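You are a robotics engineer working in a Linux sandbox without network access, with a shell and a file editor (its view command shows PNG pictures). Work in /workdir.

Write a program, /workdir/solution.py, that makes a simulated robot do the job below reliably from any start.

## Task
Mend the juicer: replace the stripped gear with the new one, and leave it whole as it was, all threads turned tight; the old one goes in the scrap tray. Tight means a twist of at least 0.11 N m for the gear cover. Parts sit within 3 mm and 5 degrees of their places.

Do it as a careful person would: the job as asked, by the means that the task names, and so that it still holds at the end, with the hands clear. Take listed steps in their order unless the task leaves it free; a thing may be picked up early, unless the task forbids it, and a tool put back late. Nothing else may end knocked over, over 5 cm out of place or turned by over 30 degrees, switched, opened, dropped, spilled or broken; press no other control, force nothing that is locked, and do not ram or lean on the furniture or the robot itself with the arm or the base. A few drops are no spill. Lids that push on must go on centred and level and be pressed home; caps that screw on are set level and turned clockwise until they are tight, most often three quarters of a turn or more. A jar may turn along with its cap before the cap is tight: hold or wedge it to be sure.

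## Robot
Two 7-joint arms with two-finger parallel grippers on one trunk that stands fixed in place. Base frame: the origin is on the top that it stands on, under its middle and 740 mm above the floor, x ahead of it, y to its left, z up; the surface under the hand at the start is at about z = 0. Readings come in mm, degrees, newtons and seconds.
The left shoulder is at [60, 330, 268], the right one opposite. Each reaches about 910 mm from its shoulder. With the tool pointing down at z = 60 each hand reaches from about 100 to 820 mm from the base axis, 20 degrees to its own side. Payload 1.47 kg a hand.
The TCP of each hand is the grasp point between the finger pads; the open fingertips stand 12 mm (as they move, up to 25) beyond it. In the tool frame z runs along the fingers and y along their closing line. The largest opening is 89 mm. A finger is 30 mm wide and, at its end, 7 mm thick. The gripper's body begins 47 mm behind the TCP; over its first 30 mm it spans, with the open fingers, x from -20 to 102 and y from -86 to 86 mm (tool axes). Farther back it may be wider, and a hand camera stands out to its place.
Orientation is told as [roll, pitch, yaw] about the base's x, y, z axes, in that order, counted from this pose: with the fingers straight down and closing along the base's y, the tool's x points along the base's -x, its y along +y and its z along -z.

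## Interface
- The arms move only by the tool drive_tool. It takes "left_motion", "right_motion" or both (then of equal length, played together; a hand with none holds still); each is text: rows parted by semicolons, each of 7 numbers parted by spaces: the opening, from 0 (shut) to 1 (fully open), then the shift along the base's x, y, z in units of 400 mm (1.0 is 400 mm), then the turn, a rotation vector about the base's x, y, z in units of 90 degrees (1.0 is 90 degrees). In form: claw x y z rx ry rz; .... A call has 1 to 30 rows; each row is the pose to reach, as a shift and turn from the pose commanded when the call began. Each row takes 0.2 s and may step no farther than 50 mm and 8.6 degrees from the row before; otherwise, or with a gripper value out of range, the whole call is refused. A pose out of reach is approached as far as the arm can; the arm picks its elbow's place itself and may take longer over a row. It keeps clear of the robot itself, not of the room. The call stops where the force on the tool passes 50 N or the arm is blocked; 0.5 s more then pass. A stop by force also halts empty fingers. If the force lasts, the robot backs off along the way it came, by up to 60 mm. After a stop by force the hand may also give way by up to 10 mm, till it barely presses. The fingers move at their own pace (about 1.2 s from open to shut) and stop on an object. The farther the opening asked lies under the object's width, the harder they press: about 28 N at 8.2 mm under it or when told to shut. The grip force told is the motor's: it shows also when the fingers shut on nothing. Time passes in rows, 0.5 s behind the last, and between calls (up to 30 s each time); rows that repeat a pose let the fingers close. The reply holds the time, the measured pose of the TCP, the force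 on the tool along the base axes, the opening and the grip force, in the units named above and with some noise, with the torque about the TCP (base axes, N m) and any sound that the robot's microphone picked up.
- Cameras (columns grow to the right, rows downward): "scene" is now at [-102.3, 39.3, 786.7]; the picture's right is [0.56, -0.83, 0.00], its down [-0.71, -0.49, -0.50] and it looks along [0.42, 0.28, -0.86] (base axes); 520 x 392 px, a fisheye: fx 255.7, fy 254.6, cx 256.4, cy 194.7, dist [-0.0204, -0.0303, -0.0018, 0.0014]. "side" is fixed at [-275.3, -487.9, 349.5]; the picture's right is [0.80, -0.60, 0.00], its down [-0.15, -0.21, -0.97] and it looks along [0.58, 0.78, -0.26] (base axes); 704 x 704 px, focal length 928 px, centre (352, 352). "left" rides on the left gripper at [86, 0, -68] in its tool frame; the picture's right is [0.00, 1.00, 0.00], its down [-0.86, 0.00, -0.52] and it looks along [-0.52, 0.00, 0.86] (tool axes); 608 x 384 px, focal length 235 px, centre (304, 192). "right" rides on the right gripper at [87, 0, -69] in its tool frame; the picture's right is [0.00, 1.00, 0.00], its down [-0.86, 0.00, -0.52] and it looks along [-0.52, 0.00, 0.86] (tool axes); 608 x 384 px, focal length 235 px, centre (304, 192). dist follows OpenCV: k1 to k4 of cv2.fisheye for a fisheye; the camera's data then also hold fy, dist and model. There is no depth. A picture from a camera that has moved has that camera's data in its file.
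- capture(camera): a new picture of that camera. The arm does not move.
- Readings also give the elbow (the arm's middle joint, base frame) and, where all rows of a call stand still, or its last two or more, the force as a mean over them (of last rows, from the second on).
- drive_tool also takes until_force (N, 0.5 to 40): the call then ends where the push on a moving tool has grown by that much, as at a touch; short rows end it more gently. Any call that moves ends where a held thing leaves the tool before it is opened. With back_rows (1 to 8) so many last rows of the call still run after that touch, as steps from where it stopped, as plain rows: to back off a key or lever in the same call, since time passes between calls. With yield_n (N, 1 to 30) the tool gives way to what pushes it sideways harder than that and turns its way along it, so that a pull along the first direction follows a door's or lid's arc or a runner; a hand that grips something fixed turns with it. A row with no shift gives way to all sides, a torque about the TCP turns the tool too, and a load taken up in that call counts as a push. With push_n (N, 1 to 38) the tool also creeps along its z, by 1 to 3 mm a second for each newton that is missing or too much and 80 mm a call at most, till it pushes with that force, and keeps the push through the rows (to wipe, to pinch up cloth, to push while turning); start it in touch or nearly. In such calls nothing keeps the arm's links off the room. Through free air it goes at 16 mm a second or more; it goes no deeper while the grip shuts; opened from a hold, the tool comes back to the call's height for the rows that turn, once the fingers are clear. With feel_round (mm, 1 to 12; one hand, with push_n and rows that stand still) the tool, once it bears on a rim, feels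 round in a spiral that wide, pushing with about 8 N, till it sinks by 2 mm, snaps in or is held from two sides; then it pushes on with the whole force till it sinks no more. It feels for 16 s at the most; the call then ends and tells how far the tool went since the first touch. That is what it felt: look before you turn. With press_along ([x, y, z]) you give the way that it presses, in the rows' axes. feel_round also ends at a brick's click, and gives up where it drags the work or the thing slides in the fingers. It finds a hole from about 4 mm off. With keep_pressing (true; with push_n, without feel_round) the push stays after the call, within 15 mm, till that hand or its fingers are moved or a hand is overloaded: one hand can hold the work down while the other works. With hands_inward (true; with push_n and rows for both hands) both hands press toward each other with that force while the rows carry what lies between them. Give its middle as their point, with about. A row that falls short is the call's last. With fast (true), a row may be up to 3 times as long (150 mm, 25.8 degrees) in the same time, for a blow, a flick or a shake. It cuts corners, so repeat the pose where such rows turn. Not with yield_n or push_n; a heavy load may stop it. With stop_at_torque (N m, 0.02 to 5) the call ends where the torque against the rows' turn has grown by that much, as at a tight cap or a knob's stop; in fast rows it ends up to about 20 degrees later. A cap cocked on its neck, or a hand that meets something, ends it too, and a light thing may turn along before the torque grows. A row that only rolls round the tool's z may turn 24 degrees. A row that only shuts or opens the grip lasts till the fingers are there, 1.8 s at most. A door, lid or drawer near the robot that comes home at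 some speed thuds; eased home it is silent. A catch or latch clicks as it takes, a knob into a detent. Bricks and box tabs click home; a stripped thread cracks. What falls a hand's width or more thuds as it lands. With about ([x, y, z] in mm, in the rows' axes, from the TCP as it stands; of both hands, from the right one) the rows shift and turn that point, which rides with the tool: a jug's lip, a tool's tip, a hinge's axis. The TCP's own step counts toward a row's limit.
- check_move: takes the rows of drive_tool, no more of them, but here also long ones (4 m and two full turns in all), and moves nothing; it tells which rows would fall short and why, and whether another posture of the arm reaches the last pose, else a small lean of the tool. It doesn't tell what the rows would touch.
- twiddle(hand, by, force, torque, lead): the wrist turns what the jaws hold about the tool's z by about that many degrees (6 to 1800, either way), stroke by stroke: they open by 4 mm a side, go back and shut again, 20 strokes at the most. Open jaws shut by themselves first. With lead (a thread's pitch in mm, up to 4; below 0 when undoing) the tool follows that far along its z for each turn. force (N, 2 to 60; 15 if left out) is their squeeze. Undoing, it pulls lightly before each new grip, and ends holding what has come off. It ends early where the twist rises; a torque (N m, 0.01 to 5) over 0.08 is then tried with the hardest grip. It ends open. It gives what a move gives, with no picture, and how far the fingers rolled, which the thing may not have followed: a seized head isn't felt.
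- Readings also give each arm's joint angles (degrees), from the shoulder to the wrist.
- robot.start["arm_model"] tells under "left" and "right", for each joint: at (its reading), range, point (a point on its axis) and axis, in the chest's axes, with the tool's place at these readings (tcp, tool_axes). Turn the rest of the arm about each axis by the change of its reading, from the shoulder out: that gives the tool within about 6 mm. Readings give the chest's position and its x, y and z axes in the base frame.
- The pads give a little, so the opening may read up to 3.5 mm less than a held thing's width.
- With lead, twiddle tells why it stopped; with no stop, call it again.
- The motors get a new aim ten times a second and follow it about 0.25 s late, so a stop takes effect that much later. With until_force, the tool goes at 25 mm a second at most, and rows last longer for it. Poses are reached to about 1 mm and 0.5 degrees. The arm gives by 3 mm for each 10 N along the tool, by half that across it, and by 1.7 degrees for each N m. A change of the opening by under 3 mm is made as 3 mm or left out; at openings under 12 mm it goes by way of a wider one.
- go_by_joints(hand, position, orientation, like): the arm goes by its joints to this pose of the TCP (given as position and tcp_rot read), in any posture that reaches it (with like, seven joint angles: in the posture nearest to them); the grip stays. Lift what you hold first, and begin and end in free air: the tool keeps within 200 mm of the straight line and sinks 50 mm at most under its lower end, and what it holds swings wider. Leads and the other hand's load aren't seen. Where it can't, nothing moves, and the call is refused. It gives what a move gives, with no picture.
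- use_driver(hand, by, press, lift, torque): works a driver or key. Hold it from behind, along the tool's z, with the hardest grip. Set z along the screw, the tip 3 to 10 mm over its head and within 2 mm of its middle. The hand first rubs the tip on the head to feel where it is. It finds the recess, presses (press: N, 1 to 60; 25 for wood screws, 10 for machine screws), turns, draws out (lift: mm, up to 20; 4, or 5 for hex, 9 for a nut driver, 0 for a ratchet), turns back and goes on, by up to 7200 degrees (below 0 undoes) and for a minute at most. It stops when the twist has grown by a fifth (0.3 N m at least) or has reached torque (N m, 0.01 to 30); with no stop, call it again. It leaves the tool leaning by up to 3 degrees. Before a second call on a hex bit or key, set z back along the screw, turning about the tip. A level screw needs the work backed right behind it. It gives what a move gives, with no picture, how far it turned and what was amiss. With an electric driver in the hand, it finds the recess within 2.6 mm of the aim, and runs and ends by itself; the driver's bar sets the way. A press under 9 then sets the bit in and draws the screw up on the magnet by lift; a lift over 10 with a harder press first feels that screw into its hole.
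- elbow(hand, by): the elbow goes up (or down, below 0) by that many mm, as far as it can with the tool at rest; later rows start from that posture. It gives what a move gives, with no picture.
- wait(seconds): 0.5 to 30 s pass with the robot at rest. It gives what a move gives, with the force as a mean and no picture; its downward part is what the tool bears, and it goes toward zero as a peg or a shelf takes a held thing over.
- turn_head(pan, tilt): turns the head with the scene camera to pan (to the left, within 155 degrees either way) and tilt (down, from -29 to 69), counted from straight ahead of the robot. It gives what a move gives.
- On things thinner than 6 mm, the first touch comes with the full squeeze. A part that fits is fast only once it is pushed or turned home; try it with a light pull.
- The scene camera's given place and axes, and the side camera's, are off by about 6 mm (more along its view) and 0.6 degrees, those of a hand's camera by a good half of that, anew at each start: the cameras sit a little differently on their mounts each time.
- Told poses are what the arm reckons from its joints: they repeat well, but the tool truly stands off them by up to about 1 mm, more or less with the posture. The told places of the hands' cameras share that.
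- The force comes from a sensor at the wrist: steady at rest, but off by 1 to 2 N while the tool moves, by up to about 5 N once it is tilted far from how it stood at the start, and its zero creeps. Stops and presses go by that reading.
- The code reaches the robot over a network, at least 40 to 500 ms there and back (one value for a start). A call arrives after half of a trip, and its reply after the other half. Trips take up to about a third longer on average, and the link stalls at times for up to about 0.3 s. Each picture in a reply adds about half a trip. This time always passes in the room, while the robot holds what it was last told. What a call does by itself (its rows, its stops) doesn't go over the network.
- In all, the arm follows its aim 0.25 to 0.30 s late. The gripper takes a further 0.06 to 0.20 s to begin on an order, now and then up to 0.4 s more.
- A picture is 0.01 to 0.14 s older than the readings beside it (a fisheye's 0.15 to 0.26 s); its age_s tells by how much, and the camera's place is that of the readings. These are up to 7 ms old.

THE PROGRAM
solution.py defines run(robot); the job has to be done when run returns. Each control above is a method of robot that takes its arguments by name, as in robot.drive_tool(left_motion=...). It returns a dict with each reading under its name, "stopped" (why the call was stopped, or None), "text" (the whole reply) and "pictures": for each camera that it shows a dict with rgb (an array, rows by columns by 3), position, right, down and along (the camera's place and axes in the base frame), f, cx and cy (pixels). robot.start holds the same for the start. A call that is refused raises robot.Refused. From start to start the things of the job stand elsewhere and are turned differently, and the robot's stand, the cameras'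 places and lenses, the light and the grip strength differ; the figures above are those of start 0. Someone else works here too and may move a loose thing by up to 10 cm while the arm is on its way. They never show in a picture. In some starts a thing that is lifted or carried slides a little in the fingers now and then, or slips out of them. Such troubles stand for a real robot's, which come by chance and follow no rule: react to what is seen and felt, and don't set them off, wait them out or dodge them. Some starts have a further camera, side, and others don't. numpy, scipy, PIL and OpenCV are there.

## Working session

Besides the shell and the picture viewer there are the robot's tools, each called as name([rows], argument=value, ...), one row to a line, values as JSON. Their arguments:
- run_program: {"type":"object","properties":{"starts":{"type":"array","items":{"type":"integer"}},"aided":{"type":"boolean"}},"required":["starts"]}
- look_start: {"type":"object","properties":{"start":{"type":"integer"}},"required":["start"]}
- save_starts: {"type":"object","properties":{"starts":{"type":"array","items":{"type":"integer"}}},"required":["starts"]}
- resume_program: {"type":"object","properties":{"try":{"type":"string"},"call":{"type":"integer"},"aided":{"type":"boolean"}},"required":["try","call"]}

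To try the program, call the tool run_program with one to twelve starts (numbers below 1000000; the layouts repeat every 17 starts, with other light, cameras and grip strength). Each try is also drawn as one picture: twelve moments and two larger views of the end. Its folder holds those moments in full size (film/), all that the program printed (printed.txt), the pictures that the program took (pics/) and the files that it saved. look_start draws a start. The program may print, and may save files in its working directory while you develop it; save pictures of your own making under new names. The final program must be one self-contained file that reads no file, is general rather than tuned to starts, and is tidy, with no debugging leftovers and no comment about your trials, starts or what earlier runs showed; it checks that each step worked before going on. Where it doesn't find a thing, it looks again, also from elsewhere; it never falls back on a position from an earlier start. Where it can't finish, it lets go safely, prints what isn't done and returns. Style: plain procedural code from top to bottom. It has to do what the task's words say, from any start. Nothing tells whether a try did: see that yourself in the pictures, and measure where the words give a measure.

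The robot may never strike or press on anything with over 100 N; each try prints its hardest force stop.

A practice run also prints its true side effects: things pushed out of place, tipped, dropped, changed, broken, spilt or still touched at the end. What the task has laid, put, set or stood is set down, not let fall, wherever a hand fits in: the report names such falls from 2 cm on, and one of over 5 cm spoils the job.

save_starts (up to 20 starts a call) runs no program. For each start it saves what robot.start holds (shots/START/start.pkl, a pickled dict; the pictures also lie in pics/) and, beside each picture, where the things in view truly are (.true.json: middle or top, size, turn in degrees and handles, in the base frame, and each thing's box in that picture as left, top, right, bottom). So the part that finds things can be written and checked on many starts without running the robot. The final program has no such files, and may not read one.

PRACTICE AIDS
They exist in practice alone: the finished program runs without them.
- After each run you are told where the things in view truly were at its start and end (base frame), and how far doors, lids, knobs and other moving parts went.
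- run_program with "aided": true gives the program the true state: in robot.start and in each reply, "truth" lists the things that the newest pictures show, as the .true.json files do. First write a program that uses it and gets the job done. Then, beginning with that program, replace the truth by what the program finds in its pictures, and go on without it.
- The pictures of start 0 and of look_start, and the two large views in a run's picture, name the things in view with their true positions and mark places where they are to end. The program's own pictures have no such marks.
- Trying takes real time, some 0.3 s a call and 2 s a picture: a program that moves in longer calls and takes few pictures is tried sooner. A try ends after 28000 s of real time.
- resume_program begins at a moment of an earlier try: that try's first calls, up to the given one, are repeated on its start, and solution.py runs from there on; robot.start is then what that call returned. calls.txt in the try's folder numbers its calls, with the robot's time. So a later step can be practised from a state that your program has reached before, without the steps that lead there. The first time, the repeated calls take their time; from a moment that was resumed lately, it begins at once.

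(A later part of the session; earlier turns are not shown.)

View /workdir/pics/a.png

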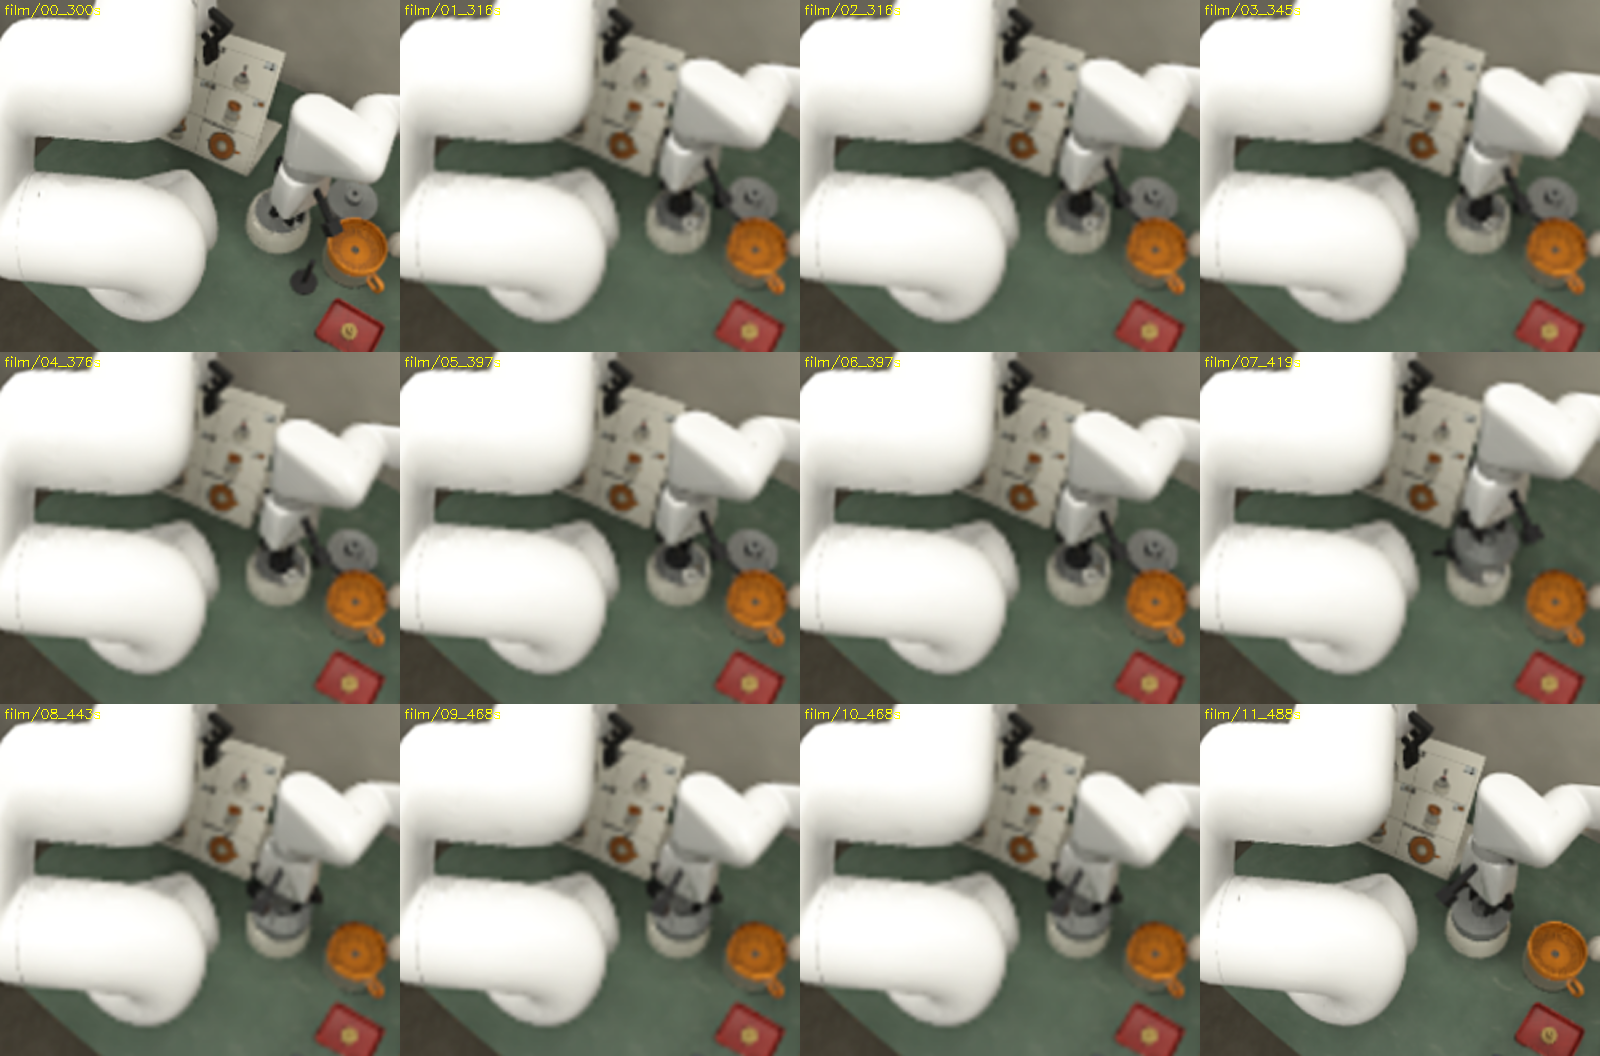

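```bash
cd /workdir; cat > dev/unwrap.py <<'EOF'
import pickle,sys,numpy as np,cv2
from scipy.optimize import least_squares
from scipy.spatial.transform import Rotation as Rot
from scipy.ndimage import gaussian_filter1d
def load(f): return pickle.load(open(f+'.pkl','rb'))['pic']
def proj(pic,P,cal=np.zeros(6)):
    A=np.array([pic['right'],pic['down'],pic['along']],float)
    u,_,vt=np.linalg.svd(A);A=u@vt
    q=((P-pic['position'])@A.T-cal[:3])@Rot.from_rotvec(cal[3:],degrees=True).as_matrix()
    return np.stack([pic['cx']+pic['f']*q[...,0]/q[...,2],pic['cy']+pic['f']*q[...,1]/q[...,2]],-1)-0.5
def circ(c,r,z,a): return np.stack([c[0]+r*np.cos(a),c[1]+r*np.sin(a),z+0*a],-1)
def measure(pic,c,r,z,a,cal,L):
    uv=proj(pic,circ(c,r,z,a),cal); t=proj(pic,circ(c,r,z,a+1e-3),cal)-uv
    n=np.stack([t[:,1],-t[:,0]],1); n/=np.linalg.norm(n,axis=1)[:,None]
    s=np.arange(-L-1,L+1.01,0.25)
    g=(uv[:,None]+n[:,None]*s[None,:,None]).astype(np.float32)
    pr=cv2.remap(pic['rgb'].astype(np.float32),g[...,0],g[...,1],cv2.INTER_CUBIC,borderValue=(np.nan,)*3)
    d=np.linalg.norm(gaussian_filter1d(pr,2.4,axis=1,order=1),axis=2)*4
    d[:,:4]=0;d[:,-4:]=0
    ok=np.isfinite(d).all(1); d=np.nan_to_num(d)
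    k=d.argmax(1); i=np.arange(len(k))
    ok&=(k>4)&(k<len(s)-5)&(d[i,k]>4)
    k=np.clip(k,1,len(s)-2)
    off=s[k]+0.25*0.5*(d[i,k-1]-d[i,k+1])/np.minimum(d[i,k-1]-2*d[i,k]+d[i,k+1],-1e-6)
    return ok,uv+n*off[:,None],n
EOF
cat > dev/dims.py <<'EOF'
import sys; sys.path.insert(0,'dev')
from unwrap import *
sets={'str':(['002_start0/j0','002_start0/j1','003_start0/a0','003_start0/a1','003_start0/a6','003_start0/a7','003_start0/a8'],[310,192]),
'cov':(['004_start0/b7','004_start0/b8','004_start0/b9','004_start0/b10','005_start0/c1'],[310,192]),
'base':(['007_start0/e1','007_start0/e2','007_start0/e3','007_start0/e11','007_start0/e12','007_start0/e13','008_start0/f3','008_start0/f4'],[311,193])}
circs=[['str',61.5,161,'far'],['str',57.3,161,'all'],['cov',59,89,'far'],['base',52,70,'near']]
pics={k:[load('runs/'+f) for f in v[0]] for k,v in sets.items()}
x=np.r_[np.zeros(6),310,192,311,193,np.array([c[1:3] for c in circs]).ravel()]
def un(x,j): 
    c=circs[j]; return (x[8:10] if c[0]=='base' else x[6:8]),x[10+2*j],x[11+2*j]
for L in (9,5,3,2,1.5,1.5):
    obs=[]
    for j,c in enumerate(circs):
        ce,r,z=un(x,j)
        for p in pics[c[0]]:
            a=np.linspace(0,2*np.pi,120,endpoint=False)
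            d=p['position'][:2]-ce; face=d[0]*np.cos(a)+d[1]*np.sin(a)>r
            if c[3]=='far': a=a[~face]
            if L>3 and j in(1,): continue
            ok,q,n=measure(p,ce,r,z,a,x[:6],L); obs.append((j,p,a[ok],q[ok],n[ok]))
    x0=x.copy()
    def res(x):
        o=[((proj(p,circ(*un(x,j),a),x[:6])-q)*n).sum(1) for j,p,a,q,n in obs]
        pri=np.r_[x[:3]/3,x[3:6]/0.3,(x[11]-161)*20,(x[10:]-x0[10:])*(10 if L>3 else 0.1)]
        return np.r_[np.concatenate(o),pri*0.5]
    x=least_squares(res,x,loss='cauchy',f_scale=0.3*L/1.5).x
    print(L,np.round(x,2),np.median(abs(res(x))))
np.save('dev/cal0.npy',x)
ims=[]
for k in sets:
  for p in pics[k][1:5]:
    im=cv2.resize(p['rgb'][:,:,::-1],None,fx=2,fy=2,interpolation=cv2.INTER_CUBIC)
    for j,c in enumerate(circs):
        if c[0]==k:
            for u in proj(p,circ(*un(x,j),np.linspace(0,6.28,50)),x[:6]): cv2.circle(im,tuple(np.round(u*2+.5).astype(int)),1,(255,0,255),-1)
    ims.append(im[100:620,380:850])
cv2.imwrite('pics/a.png',np.vstack([np.hstack(ims[i:i+4]) for i in (0,4,8)]))
EOF
python3 dev/dims.py
```

```text
9 [-2.7600e+00 -2.6400e+00 -6.0400e+00  3.0000e-02 -0.0000e+00  5.6000e-01
  3.1123e+02  1.9199e+02  3.1212e+02  1.9244e+02  6.1610e+01  1.5955e+02
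  5.7300e+01  1.6100e+02  5.9050e+01  8.7960e+01  5.2270e+01  6.7430e+01] 0.442445815462178
5 [-2.9700e+00 -3.1000e+00 -5.9100e+00 -5.0000e-02  3.0000e-02  4.4000e-01
  3.1127e+02  1.9186e+02  3.1195e+02  1.9240e+02  6.1700e+01  1.5967e+02
  5.7300e+01  1.6100e+02  5.9050e+01  8.7850e+01  5.2220e+01  6.6890e+01] 0.1836650990048782
3 [-2.8600e+00 -2.9600e+00 -5.7800e+00  2.0000e-02 -3.0000e-02  4.0000e-01
  3.1128e+02  1.9177e+02  3.1196e+02  1.9239e+02  6.1580e+01  1.6001e+02
  5.7260e+01  1.6001e+02  5.9020e+01  8.7700e+01  5.2170e+01  6.6690e+01] 0.15269266754863814
2 [-2.8600e+00 -3.0100e+00 -5.7900e+00  0.0000e+00 -3.0000e-02  3.9000e-01
  3.1127e+02  1.9176e+02  3.1197e+02  1.9240e+02  6.1570e+01  1.6007e+02
  5.7260e+01  1.5996e+02  5.9020e+01  8.7710e+01  5.2190e+01  6.6630e+01] 0.14401483796751174
1.5 [-2.8600e+00 -3.0300e+00 -5.7800e+00 -0.0000e+00 -3.0000e-02  3.9000e-01
  3.1127e+02  1.9175e+02  3.1198e+02  1.9241e+02  6.1560e+01  1.6008e+02
  5.7260e+01  1.5996e+02  5.9020e+01  8.7710e+01  5.2190e+01  6.6590e+01] 0.14172617887799133
1.5 [-2.8600e+00 -3.0300e+00 -5.7800e+00 -0.0000e+00 -3.0000e-02  3.9000e-01
  3.1127e+02  1.9175e+02  3.1198e+02  1.9241e+02  6.1560e+01  1.6009e+02
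  5.7260e+01  1.5996e+02  5.9020e+01  8.7710e+01  5.2190e+01  6.6600e+01] 0.1410718432347129
```

View /workdir/pics/a.png

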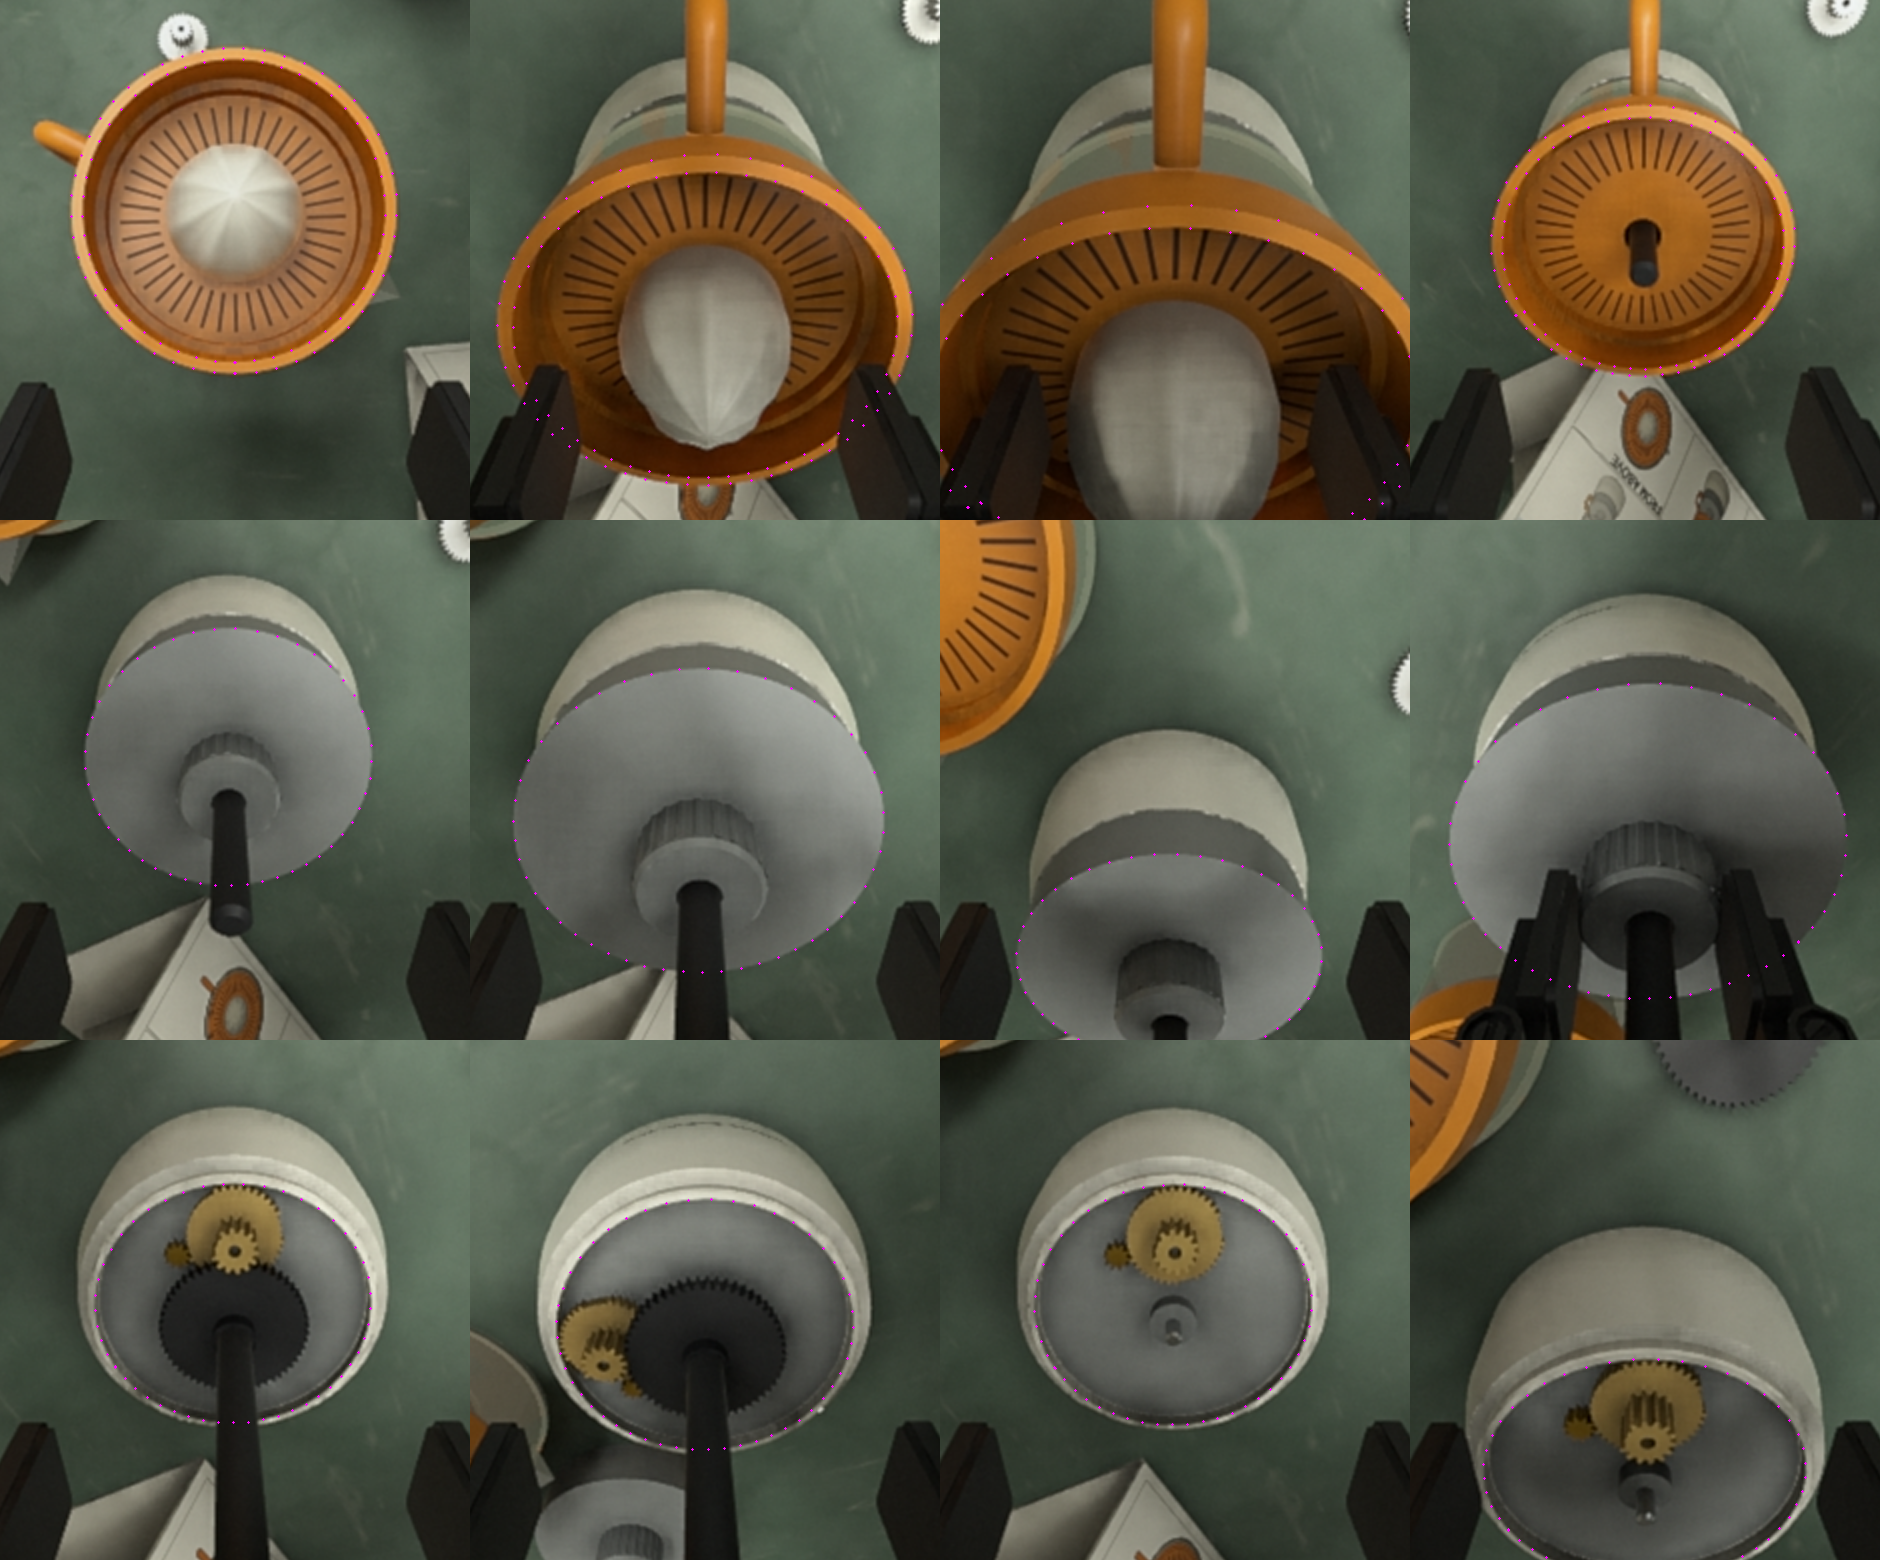

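```bash
cd /workdir; ls; ls dev runs shots | head -100; cat dev/lib0.py; cat dev/unwrap.py; cat dev/mont.py
```

```text
dev
pics
runs
shots
solution.py
start0
dev:
cal0.npy
dims.py
e1.py
e10.py
e11.py
e12.py
e2.py
e3.py
e4.py
e5.py
e6.py
e7.py
e8.py
e9.py
lib0.py
mont.py
unwrap.py

runs:
002_start0
003_start0
004_start0
005_start0
006_start0
007_start0
008_start0
009_start0
010_start0
011_start0
012_start0
013_start0

shots:
0
1
10
11
12
13
14
15
16
2
3
4
5
6
7
8
9
import numpy as np, cv2, pickle, json
from scipy.spatial.transform import Rotation as Rot
R0=np.diag([-1.,1.,-1.])
S={}
def rot_of(rpy): return Rot.from_euler('xyz',rpy,degrees=True).as_matrix()@R0
def rpy_of(R): return Rot.from_matrix(R@R0).as_euler('xyz',degrees=True)
def down(yaw,pitch=0,roll=0): return rot_of([roll,pitch,yaw])
def init(robot,claw=None):
    S['robot']=robot; S['r']=robot.start; S['n']=0
    if 'left_position' not in robot.start: S['r']=robot.wait(seconds=0.5)
    r=S['r']
    S['claw']={h:(0 if r[h+'_finger_force']>5 else min(1,r[h+'_width']/88.8)) for h in('left','right')}
    S['cmd']={h:pose(h) for h in('left','right')}
def pose(h):
    r=S['r']; return np.array(r[h+'_position'],float),rot_of(r[h+'_tcp_rot'])
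def note(r,h,tag=''):
    if h+'_position' in r: S['r']=r
    if not tag: return r
    print(tag,'t',r.get('clock'),h[0],r[h+'_position'],r[h+'_tcp_rot'],'F',r[h+'_force'],'M',r[h+'_moment'],'w',r[h+'_width'],r[h+'_finger_force'],'J7',r[h+'_joint angles'][6])
    ex=[l for l in r['text'].split('\n') if not l.startswith(('left_','right_','clock','chest','head')) and 'joints allow' not in l and 'as much as was asked' not in l]
    ex=[l[:110] for l in ex]
    if ex: print('   >>',ex)
    return r
def rows(claw,dp,rv,n):
    return '; '.join('%.4f '%claw+' '.join('%.5f'%v for v in list(dp*(i+1)/n/400)+list(rv*(i+1)/n/90)) for i in range(n))
def rel(h,dp=(0,0,0),rv=(0,0,0),claw=None,step=40,astep=8,n=None,hold=0,tag='',**kw):
    dp=np.array(dp,float); rv=np.array(rv,float)
    if claw is not None: S['claw'][h]=claw
    if n is None: n=int(max(1,np.ceil(np.linalg.norm(dp)/step),np.ceil(np.linalg.norm(rv)/astep)))
    t=rows(S['claw'][h],dp,rv,n)
    t+=('; '+t.split('; ')[-1])*hold
    r=note(S['robot'].drive_tool(**{h+'_motion':t},**kw),h,tag)
    p,R=S['cmd'][h]
    p,R=p+dp,Rot.from_rotvec(rv,degrees=True).as_matrix()@R
    pm,Rm=pose(h)
    if r['stopped'] or np.linalg.norm(pm-p)>4 or 'push_n' in kw or 'yield_n' in kw or 'about' in kw:
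        if r['stopped'] and 'until_force' in kw and np.linalg.norm(dp)>0 and not rv.any():
            u=dp/np.linalg.norm(dp); p=p+u*((pm-p)@u)
        else: p,R=pm,Rm
    S['cmd'][h]=p,R
    return r
def goto(h,p,R=None,claw=None,step=40,tag='',**kw):
    p0,Rc=S['cmd'][h]
    if R is None: R=Rc
    dp=np.array(p,float)-p0; rv=Rot.from_matrix(R@Rc.T).as_rotvec(degrees=True)
    n=int(max(1,np.ceil(np.linalg.norm(dp)/step),np.ceil(np.linalg.norm(rv)/8)))
    k=int(np.ceil(n/28))
    for i in range(k):
        r=rel(h,dp/k,rv/k,claw,step,tag=tag,**kw)
        if r['stopped']: break
    return r
def snap(cam,name):
    r=S['robot'].capture(camera=cam)
    p=r['pictures'][cam]
    cv2.imwrite(name+'.png',p['rgb'][:,:,::-1])
    pickle.dump({'pic':p,'truth':r.get('truth'),'r':{k:v for k,v in S['r'].items() if k!='pictures'}},open(name+'.pkl','wb'))
    return r
def truth(r=None,*names):
    r=r or S['r']
    for x in r.get('truth') or []:
        if any(k in x['name'] for k in names) and 'leaflet' not in x['name']: print('   T',' '.join(str(v) for k,v in x.items() if k not in('box','size')))
def tip(w): return 12+np.sqrt(55**2-(w/2-9)**2)-42
def grip(h,w,tag='grip',hold=1):
    return rel(h,claw=max(0,min(1,w/88.8)),hold=hold,tag=tag)
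def fine(h,p,R=None,tag='fine'):
    goto(h,p,R,tag=tag,hold=1)
def U(a): return np.array([np.cos(np.radians(a)),np.sin(np.radians(a)),0])
def Z(z): return np.array([0,0,z])
def tr(r,name):
    for x in r.get('truth') or []:
        if x['name']==name: return x
def exact(h,p,n=3):
    for i in range(n):
        e=np.array(p)-pose(h)[0]
        if np.hypot(*e[:2])<0.25: break
        rel(h,[e[0],e[1],0],hold=2,tag='exact')
import pickle,sys,numpy as np,cv2
from scipy.optimize import least_squares
from scipy.spatial.transform import Rotation as Rot
from scipy.ndimage import gaussian_filter1d
def load(f): return pickle.load(open(f+'.pkl','rb'))['pic']
def proj(pic,P,cal=np.zeros(6)):
    A=np.array([pic['right'],pic['down'],pic['along']],float)
    u,_,vt=np.linalg.svd(A);A=u@vt
    q=((P-pic['position'])@A.T-cal[:3])@Rot.from_rotvec(cal[3:],degrees=True).as_matrix()
    return np.stack([pic['cx']+pic['f']*q[...,0]/q[...,2],pic['cy']+pic['f']*q[...,1]/q[...,2]],-1)-0.5
def circ(c,r,z,a): return np.stack([c[0]+r*np.cos(a),c[1]+r*np.sin(a),z+0*a],-1)
def measure(pic,c,r,z,a,cal,L):
    uv=proj(pic,circ(c,r,z,a),cal); t=proj(pic,circ(c,r,z,a+1e-3),cal)-uv
    n=np.stack([t[:,1],-t[:,0]],1); n/=np.linalg.norm(n,axis=1)[:,None]
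    s=np.arange(-L-1,L+1.01,0.25)
    g=(uv[:,None]+n[:,None]*s[None,:,None]).astype(np.float32)
    pr=cv2.remap(pic['rgb'].astype(np.float32),g[...,0],g[...,1],cv2.INTER_CUBIC,borderValue=(np.nan,)*3)
    d=np.linalg.norm(gaussian_filter1d(pr,2.4,axis=1,order=1),axis=2)*4
    d[:,:4]=0;d[:,-4:]=0
    ok=np.isfinite(d).all(1); d=np.nan_to_num(d)
    k=d.argmax(1); i=np.arange(len(k))
    ok&=(k>4)&(k<len(s)-5)&(d[i,k]>4)
    k=np.clip(k,1,len(s)-2)
    off=s[k]+0.25*0.5*(d[i,k-1]-d[i,k+1])/np.minimum(d[i,k-1]-2*d[i,k]+d[i,k+1],-1e-6)
    return ok,uv+n*off[:,None],n
import sys,cv2,numpy as np
# usage: mont.py out scale cols [rot] files...
out,sc,cols=sys.argv[1],float(sys.argv[2]),int(sys.argv[3]); fs=sys.argv[4:]
rot=False;crop=None
if fs[0]=='rot': rot=True; fs=fs[1:]
if fs[0].startswith('crop='): crop=list(map(int,fs[0][5:].split(','))); fs=fs[1:]
ims=[]
for f in fs:
    im=cv2.imread(f)
    if im is None: print('missing',f); continue
    if crop: im=im[crop[1]:crop[3],crop[0]:crop[2]]
    if rot: im=im[::-1,::-1]
    im=cv2.resize(im,None,fx=sc,fy=sc,interpolation=cv2.INTER_CUBIC if sc>1 else cv2.INTER_AREA)
    cv2.putText(im,'/'.join(f.split('/')[-2:]).replace('.png',''),(4,14),0,0.45,(0,255,255),1)
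    ims.append(im)
H=max(i.shape[0] for i in ims);W=max(i.shape[1] for i in ims)
ims=[cv2.copyMakeBorder(i,0,H-i.shape[0],0,W-i.shape[1],cv2.BORDER_CONSTANT) for i in ims]
while len(ims)%cols: ims.append(ims[0]*0)
cv2.imwrite(out,np.vstack([np.hstack(ims[i:i+cols]) for i in range(0,len(ims),cols)]))
```

```bash
cd /workdir; cat dev/dims.py; cat shots/0/pics/*scene*.true.json | head -150; ls shots/0/pics; cat shots/0/pics/000_scene.json
```

```text
import sys; sys.path.insert(0,'dev')
from unwrap import *
sets={'str':(['002_start0/j0','002_start0/j1','003_start0/a0','003_start0/a1','003_start0/a6','003_start0/a7','003_start0/a8'],[310,192]),
'cov':(['004_start0/b7','004_start0/b8','004_start0/b9','004_start0/b10','005_start0/c1'],[310,192]),
'base':(['007_start0/e1','007_start0/e2','007_start0/e3','007_start0/e11','007_start0/e12','007_start0/e13','008_start0/f3','008_start0/f4'],[311,193])}
circs=[['str',61.5,161,'far'],['str',57.3,161,'all'],['cov',59,89,'far'],['base',52,70,'near']]
pics={k:[load('runs/'+f) for f in v[0]] for k,v in sets.items()}
x=np.r_[np.zeros(6),310,192,311,193,np.array([c[1:3] for c in circs]).ravel()]
def un(x,j): 
    c=circs[j]; return (x[8:10] if c[0]=='base' else x[6:8]),x[10+2*j],x[11+2*j]
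for L in (9,5,3,2,1.5,1.5):
    obs=[]
    for j,c in enumerate(circs):
        ce,r,z=un(x,j)
        for p in pics[c[0]]:
            a=np.linspace(0,2*np.pi,120,endpoint=False)
            d=p['position'][:2]-ce; face=d[0]*np.cos(a)+d[1]*np.sin(a)>r
            if c[3]=='far': a=a[~face]
            if L>3 and j in(1,): continue
            ok,q,n=measure(p,ce,r,z,a,x[:6],L); obs.append((j,p,a[ok],q[ok],n[ok]))
    x0=x.copy()
    def res(x):
        o=[((proj(p,circ(*un(x,j),a),x[:6])-q)*n).sum(1) for j,p,a,q,n in obs]
        pri=np.r_[x[:3]/3,x[3:6]/0.3,(x[11]-161)*20,(x[10:]-x0[10:])*(10 if L>3 else 0.1)]
        return np.r_[np.concatenate(o),pri*0.5]
    x=least_squares(res,x,loss='cauchy',f_scale=0.3*L/1.5).x
    print(L,np.round(x,2),np.median(abs(res(x))))
np.save('dev/cal0.npy',x)
ims=[]
for k in sets:
  for p in pics[k][1:5]:
    im=cv2.resize(p['rgb'][:,:,::-1],None,fx=2,fy=2,interpolation=cv2.INTER_CUBIC)
    for j,c in enumerate(circs):
        if c[0]==k:
            for u in proj(p,circ(*un(x,j),np.linspace(0,6.28,50)),x[:6]): cv2.circle(im,tuple(np.round(u*2+.5).astype(int)),1,(255,0,255),-1)
    ims.append(im[100:620,380:850])
cv2.imwrite('pics/a.png',np.vstack([np.hstack(ims[i:i+4]) for i in (0,4,8)]))
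{"time_s": 0.0, "things": [{"name": "juicer base", "centre": [310.0, 192.0, 40.0], "size": [136.0, 136.0, 80.0], "yaw": -115.0, "tilt": 0, "foot_top_z": [0.0, 81.0], "box": [265, 185, 303, 214]}, {"name": "new gear", "centre": [165.0, 159.0, 10.0], "size": [33.0, 33.0, 19.0], "yaw": -47.0, "tilt": 0, "foot_top_z": [0.0, 19.0], "box": [263, 229, 274, 240]}, {"name": "juice jug", "centre": [306.0, 182.0, 115.0], "size": [178.0, 122.0, 52.0], "yaw": -115.0, "tilt": 0, "foot_top_z": [89.0, 141.0], "box": [268, 179, 307, 206]}, {"name": "strainer", "centre": [310.0, 192.0, 147.0], "size": [123.0, 123.0, 28.0], "yaw": -115.0, "tilt": 0, "foot_top_z": [133.0, 161.0], "box": [267, 156, 309, 193]}, {"name": "juicing cone", "centre": [310.0, 192.0, 165.0], "size": [54.0, 54.0, 52.0], "yaw": -115.0, "tilt": 0, "foot_top_z": [139.0, 191.0], "box": [279, 164, 298, 184]}, {"name": "gear cover", "centre": [310.0, 192.0, 87.0], "size": [118.0, 118.0, 49.0], "yaw": -115.0, "tilt": 0, "foot_top_z": [62.0, 111.0], "box": [268, 182, 302, 204]}, {"name": "press scrap", "top": [185.0, -50.0, 4.0], "size": [114.0, 84.0], "yaw": -90.0}, {"name": "juicer leaflet", "centre": [464.0, 534.0, 133.0], "size": [420.0, 193.0, 265.0], "yaw": -85.0, "tilt": 0, "foot_top_z": [0.0, 265.0], "box": [211, 77, 291, 167]}, {"name": "scrap tray", "centre": [185.0, -50.0, 13.0], "size": [120.0, 90.0, 25.0], "yaw": -90.0, "tilt": 0, "foot_top_z": [0.0, 25.0], "box": [305, 240, 351, 284]}, {"name": "ring gear", "centre": [220.0, -200.0, 29.0], "size": [53.0, 53.0, 29.0], "yaw": -90.0, "tilt": 0, "foot_top_z": [14.0, 43.0], "box": [362, 263, 382, 283]}]}000_left.json
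000_left.png
000_left.true.json
000_right.json
000_right.png
000_right.true.json
000_scene.json
000_scene.png
000_scene.true.json
000_side.json
000_side.png
000_side.true.json
{"position": [-102.3, 39.3, 786.7], "right": [0.5636, -0.826, 0.0], "down": [-0.7142, -0.4873, -0.5025], "along": [0.4151, 0.2832, -0.8646], "f": 255.7, "cx": 256.4, "cy": 194.7, "fy": 254.6, "dist": [-0.0204, -0.0303, -0.0018, 0.0014], "model": "fisheye", "age_s": 0.156}
```

```bash
cd /workdir; python dev/mont.py pics/a.png 0.9 4 $(for i in 0 1 2 3 4 5 6 7 8 9 10 11; do echo shots/$i/pics/000_scene.png; done); python dev/mont.py pics/b.png 0.9 4 $(for i in 12 13 14 15 16; do echo shots/$i/pics/000_scene.png; done)
```

```text
(no output)
```

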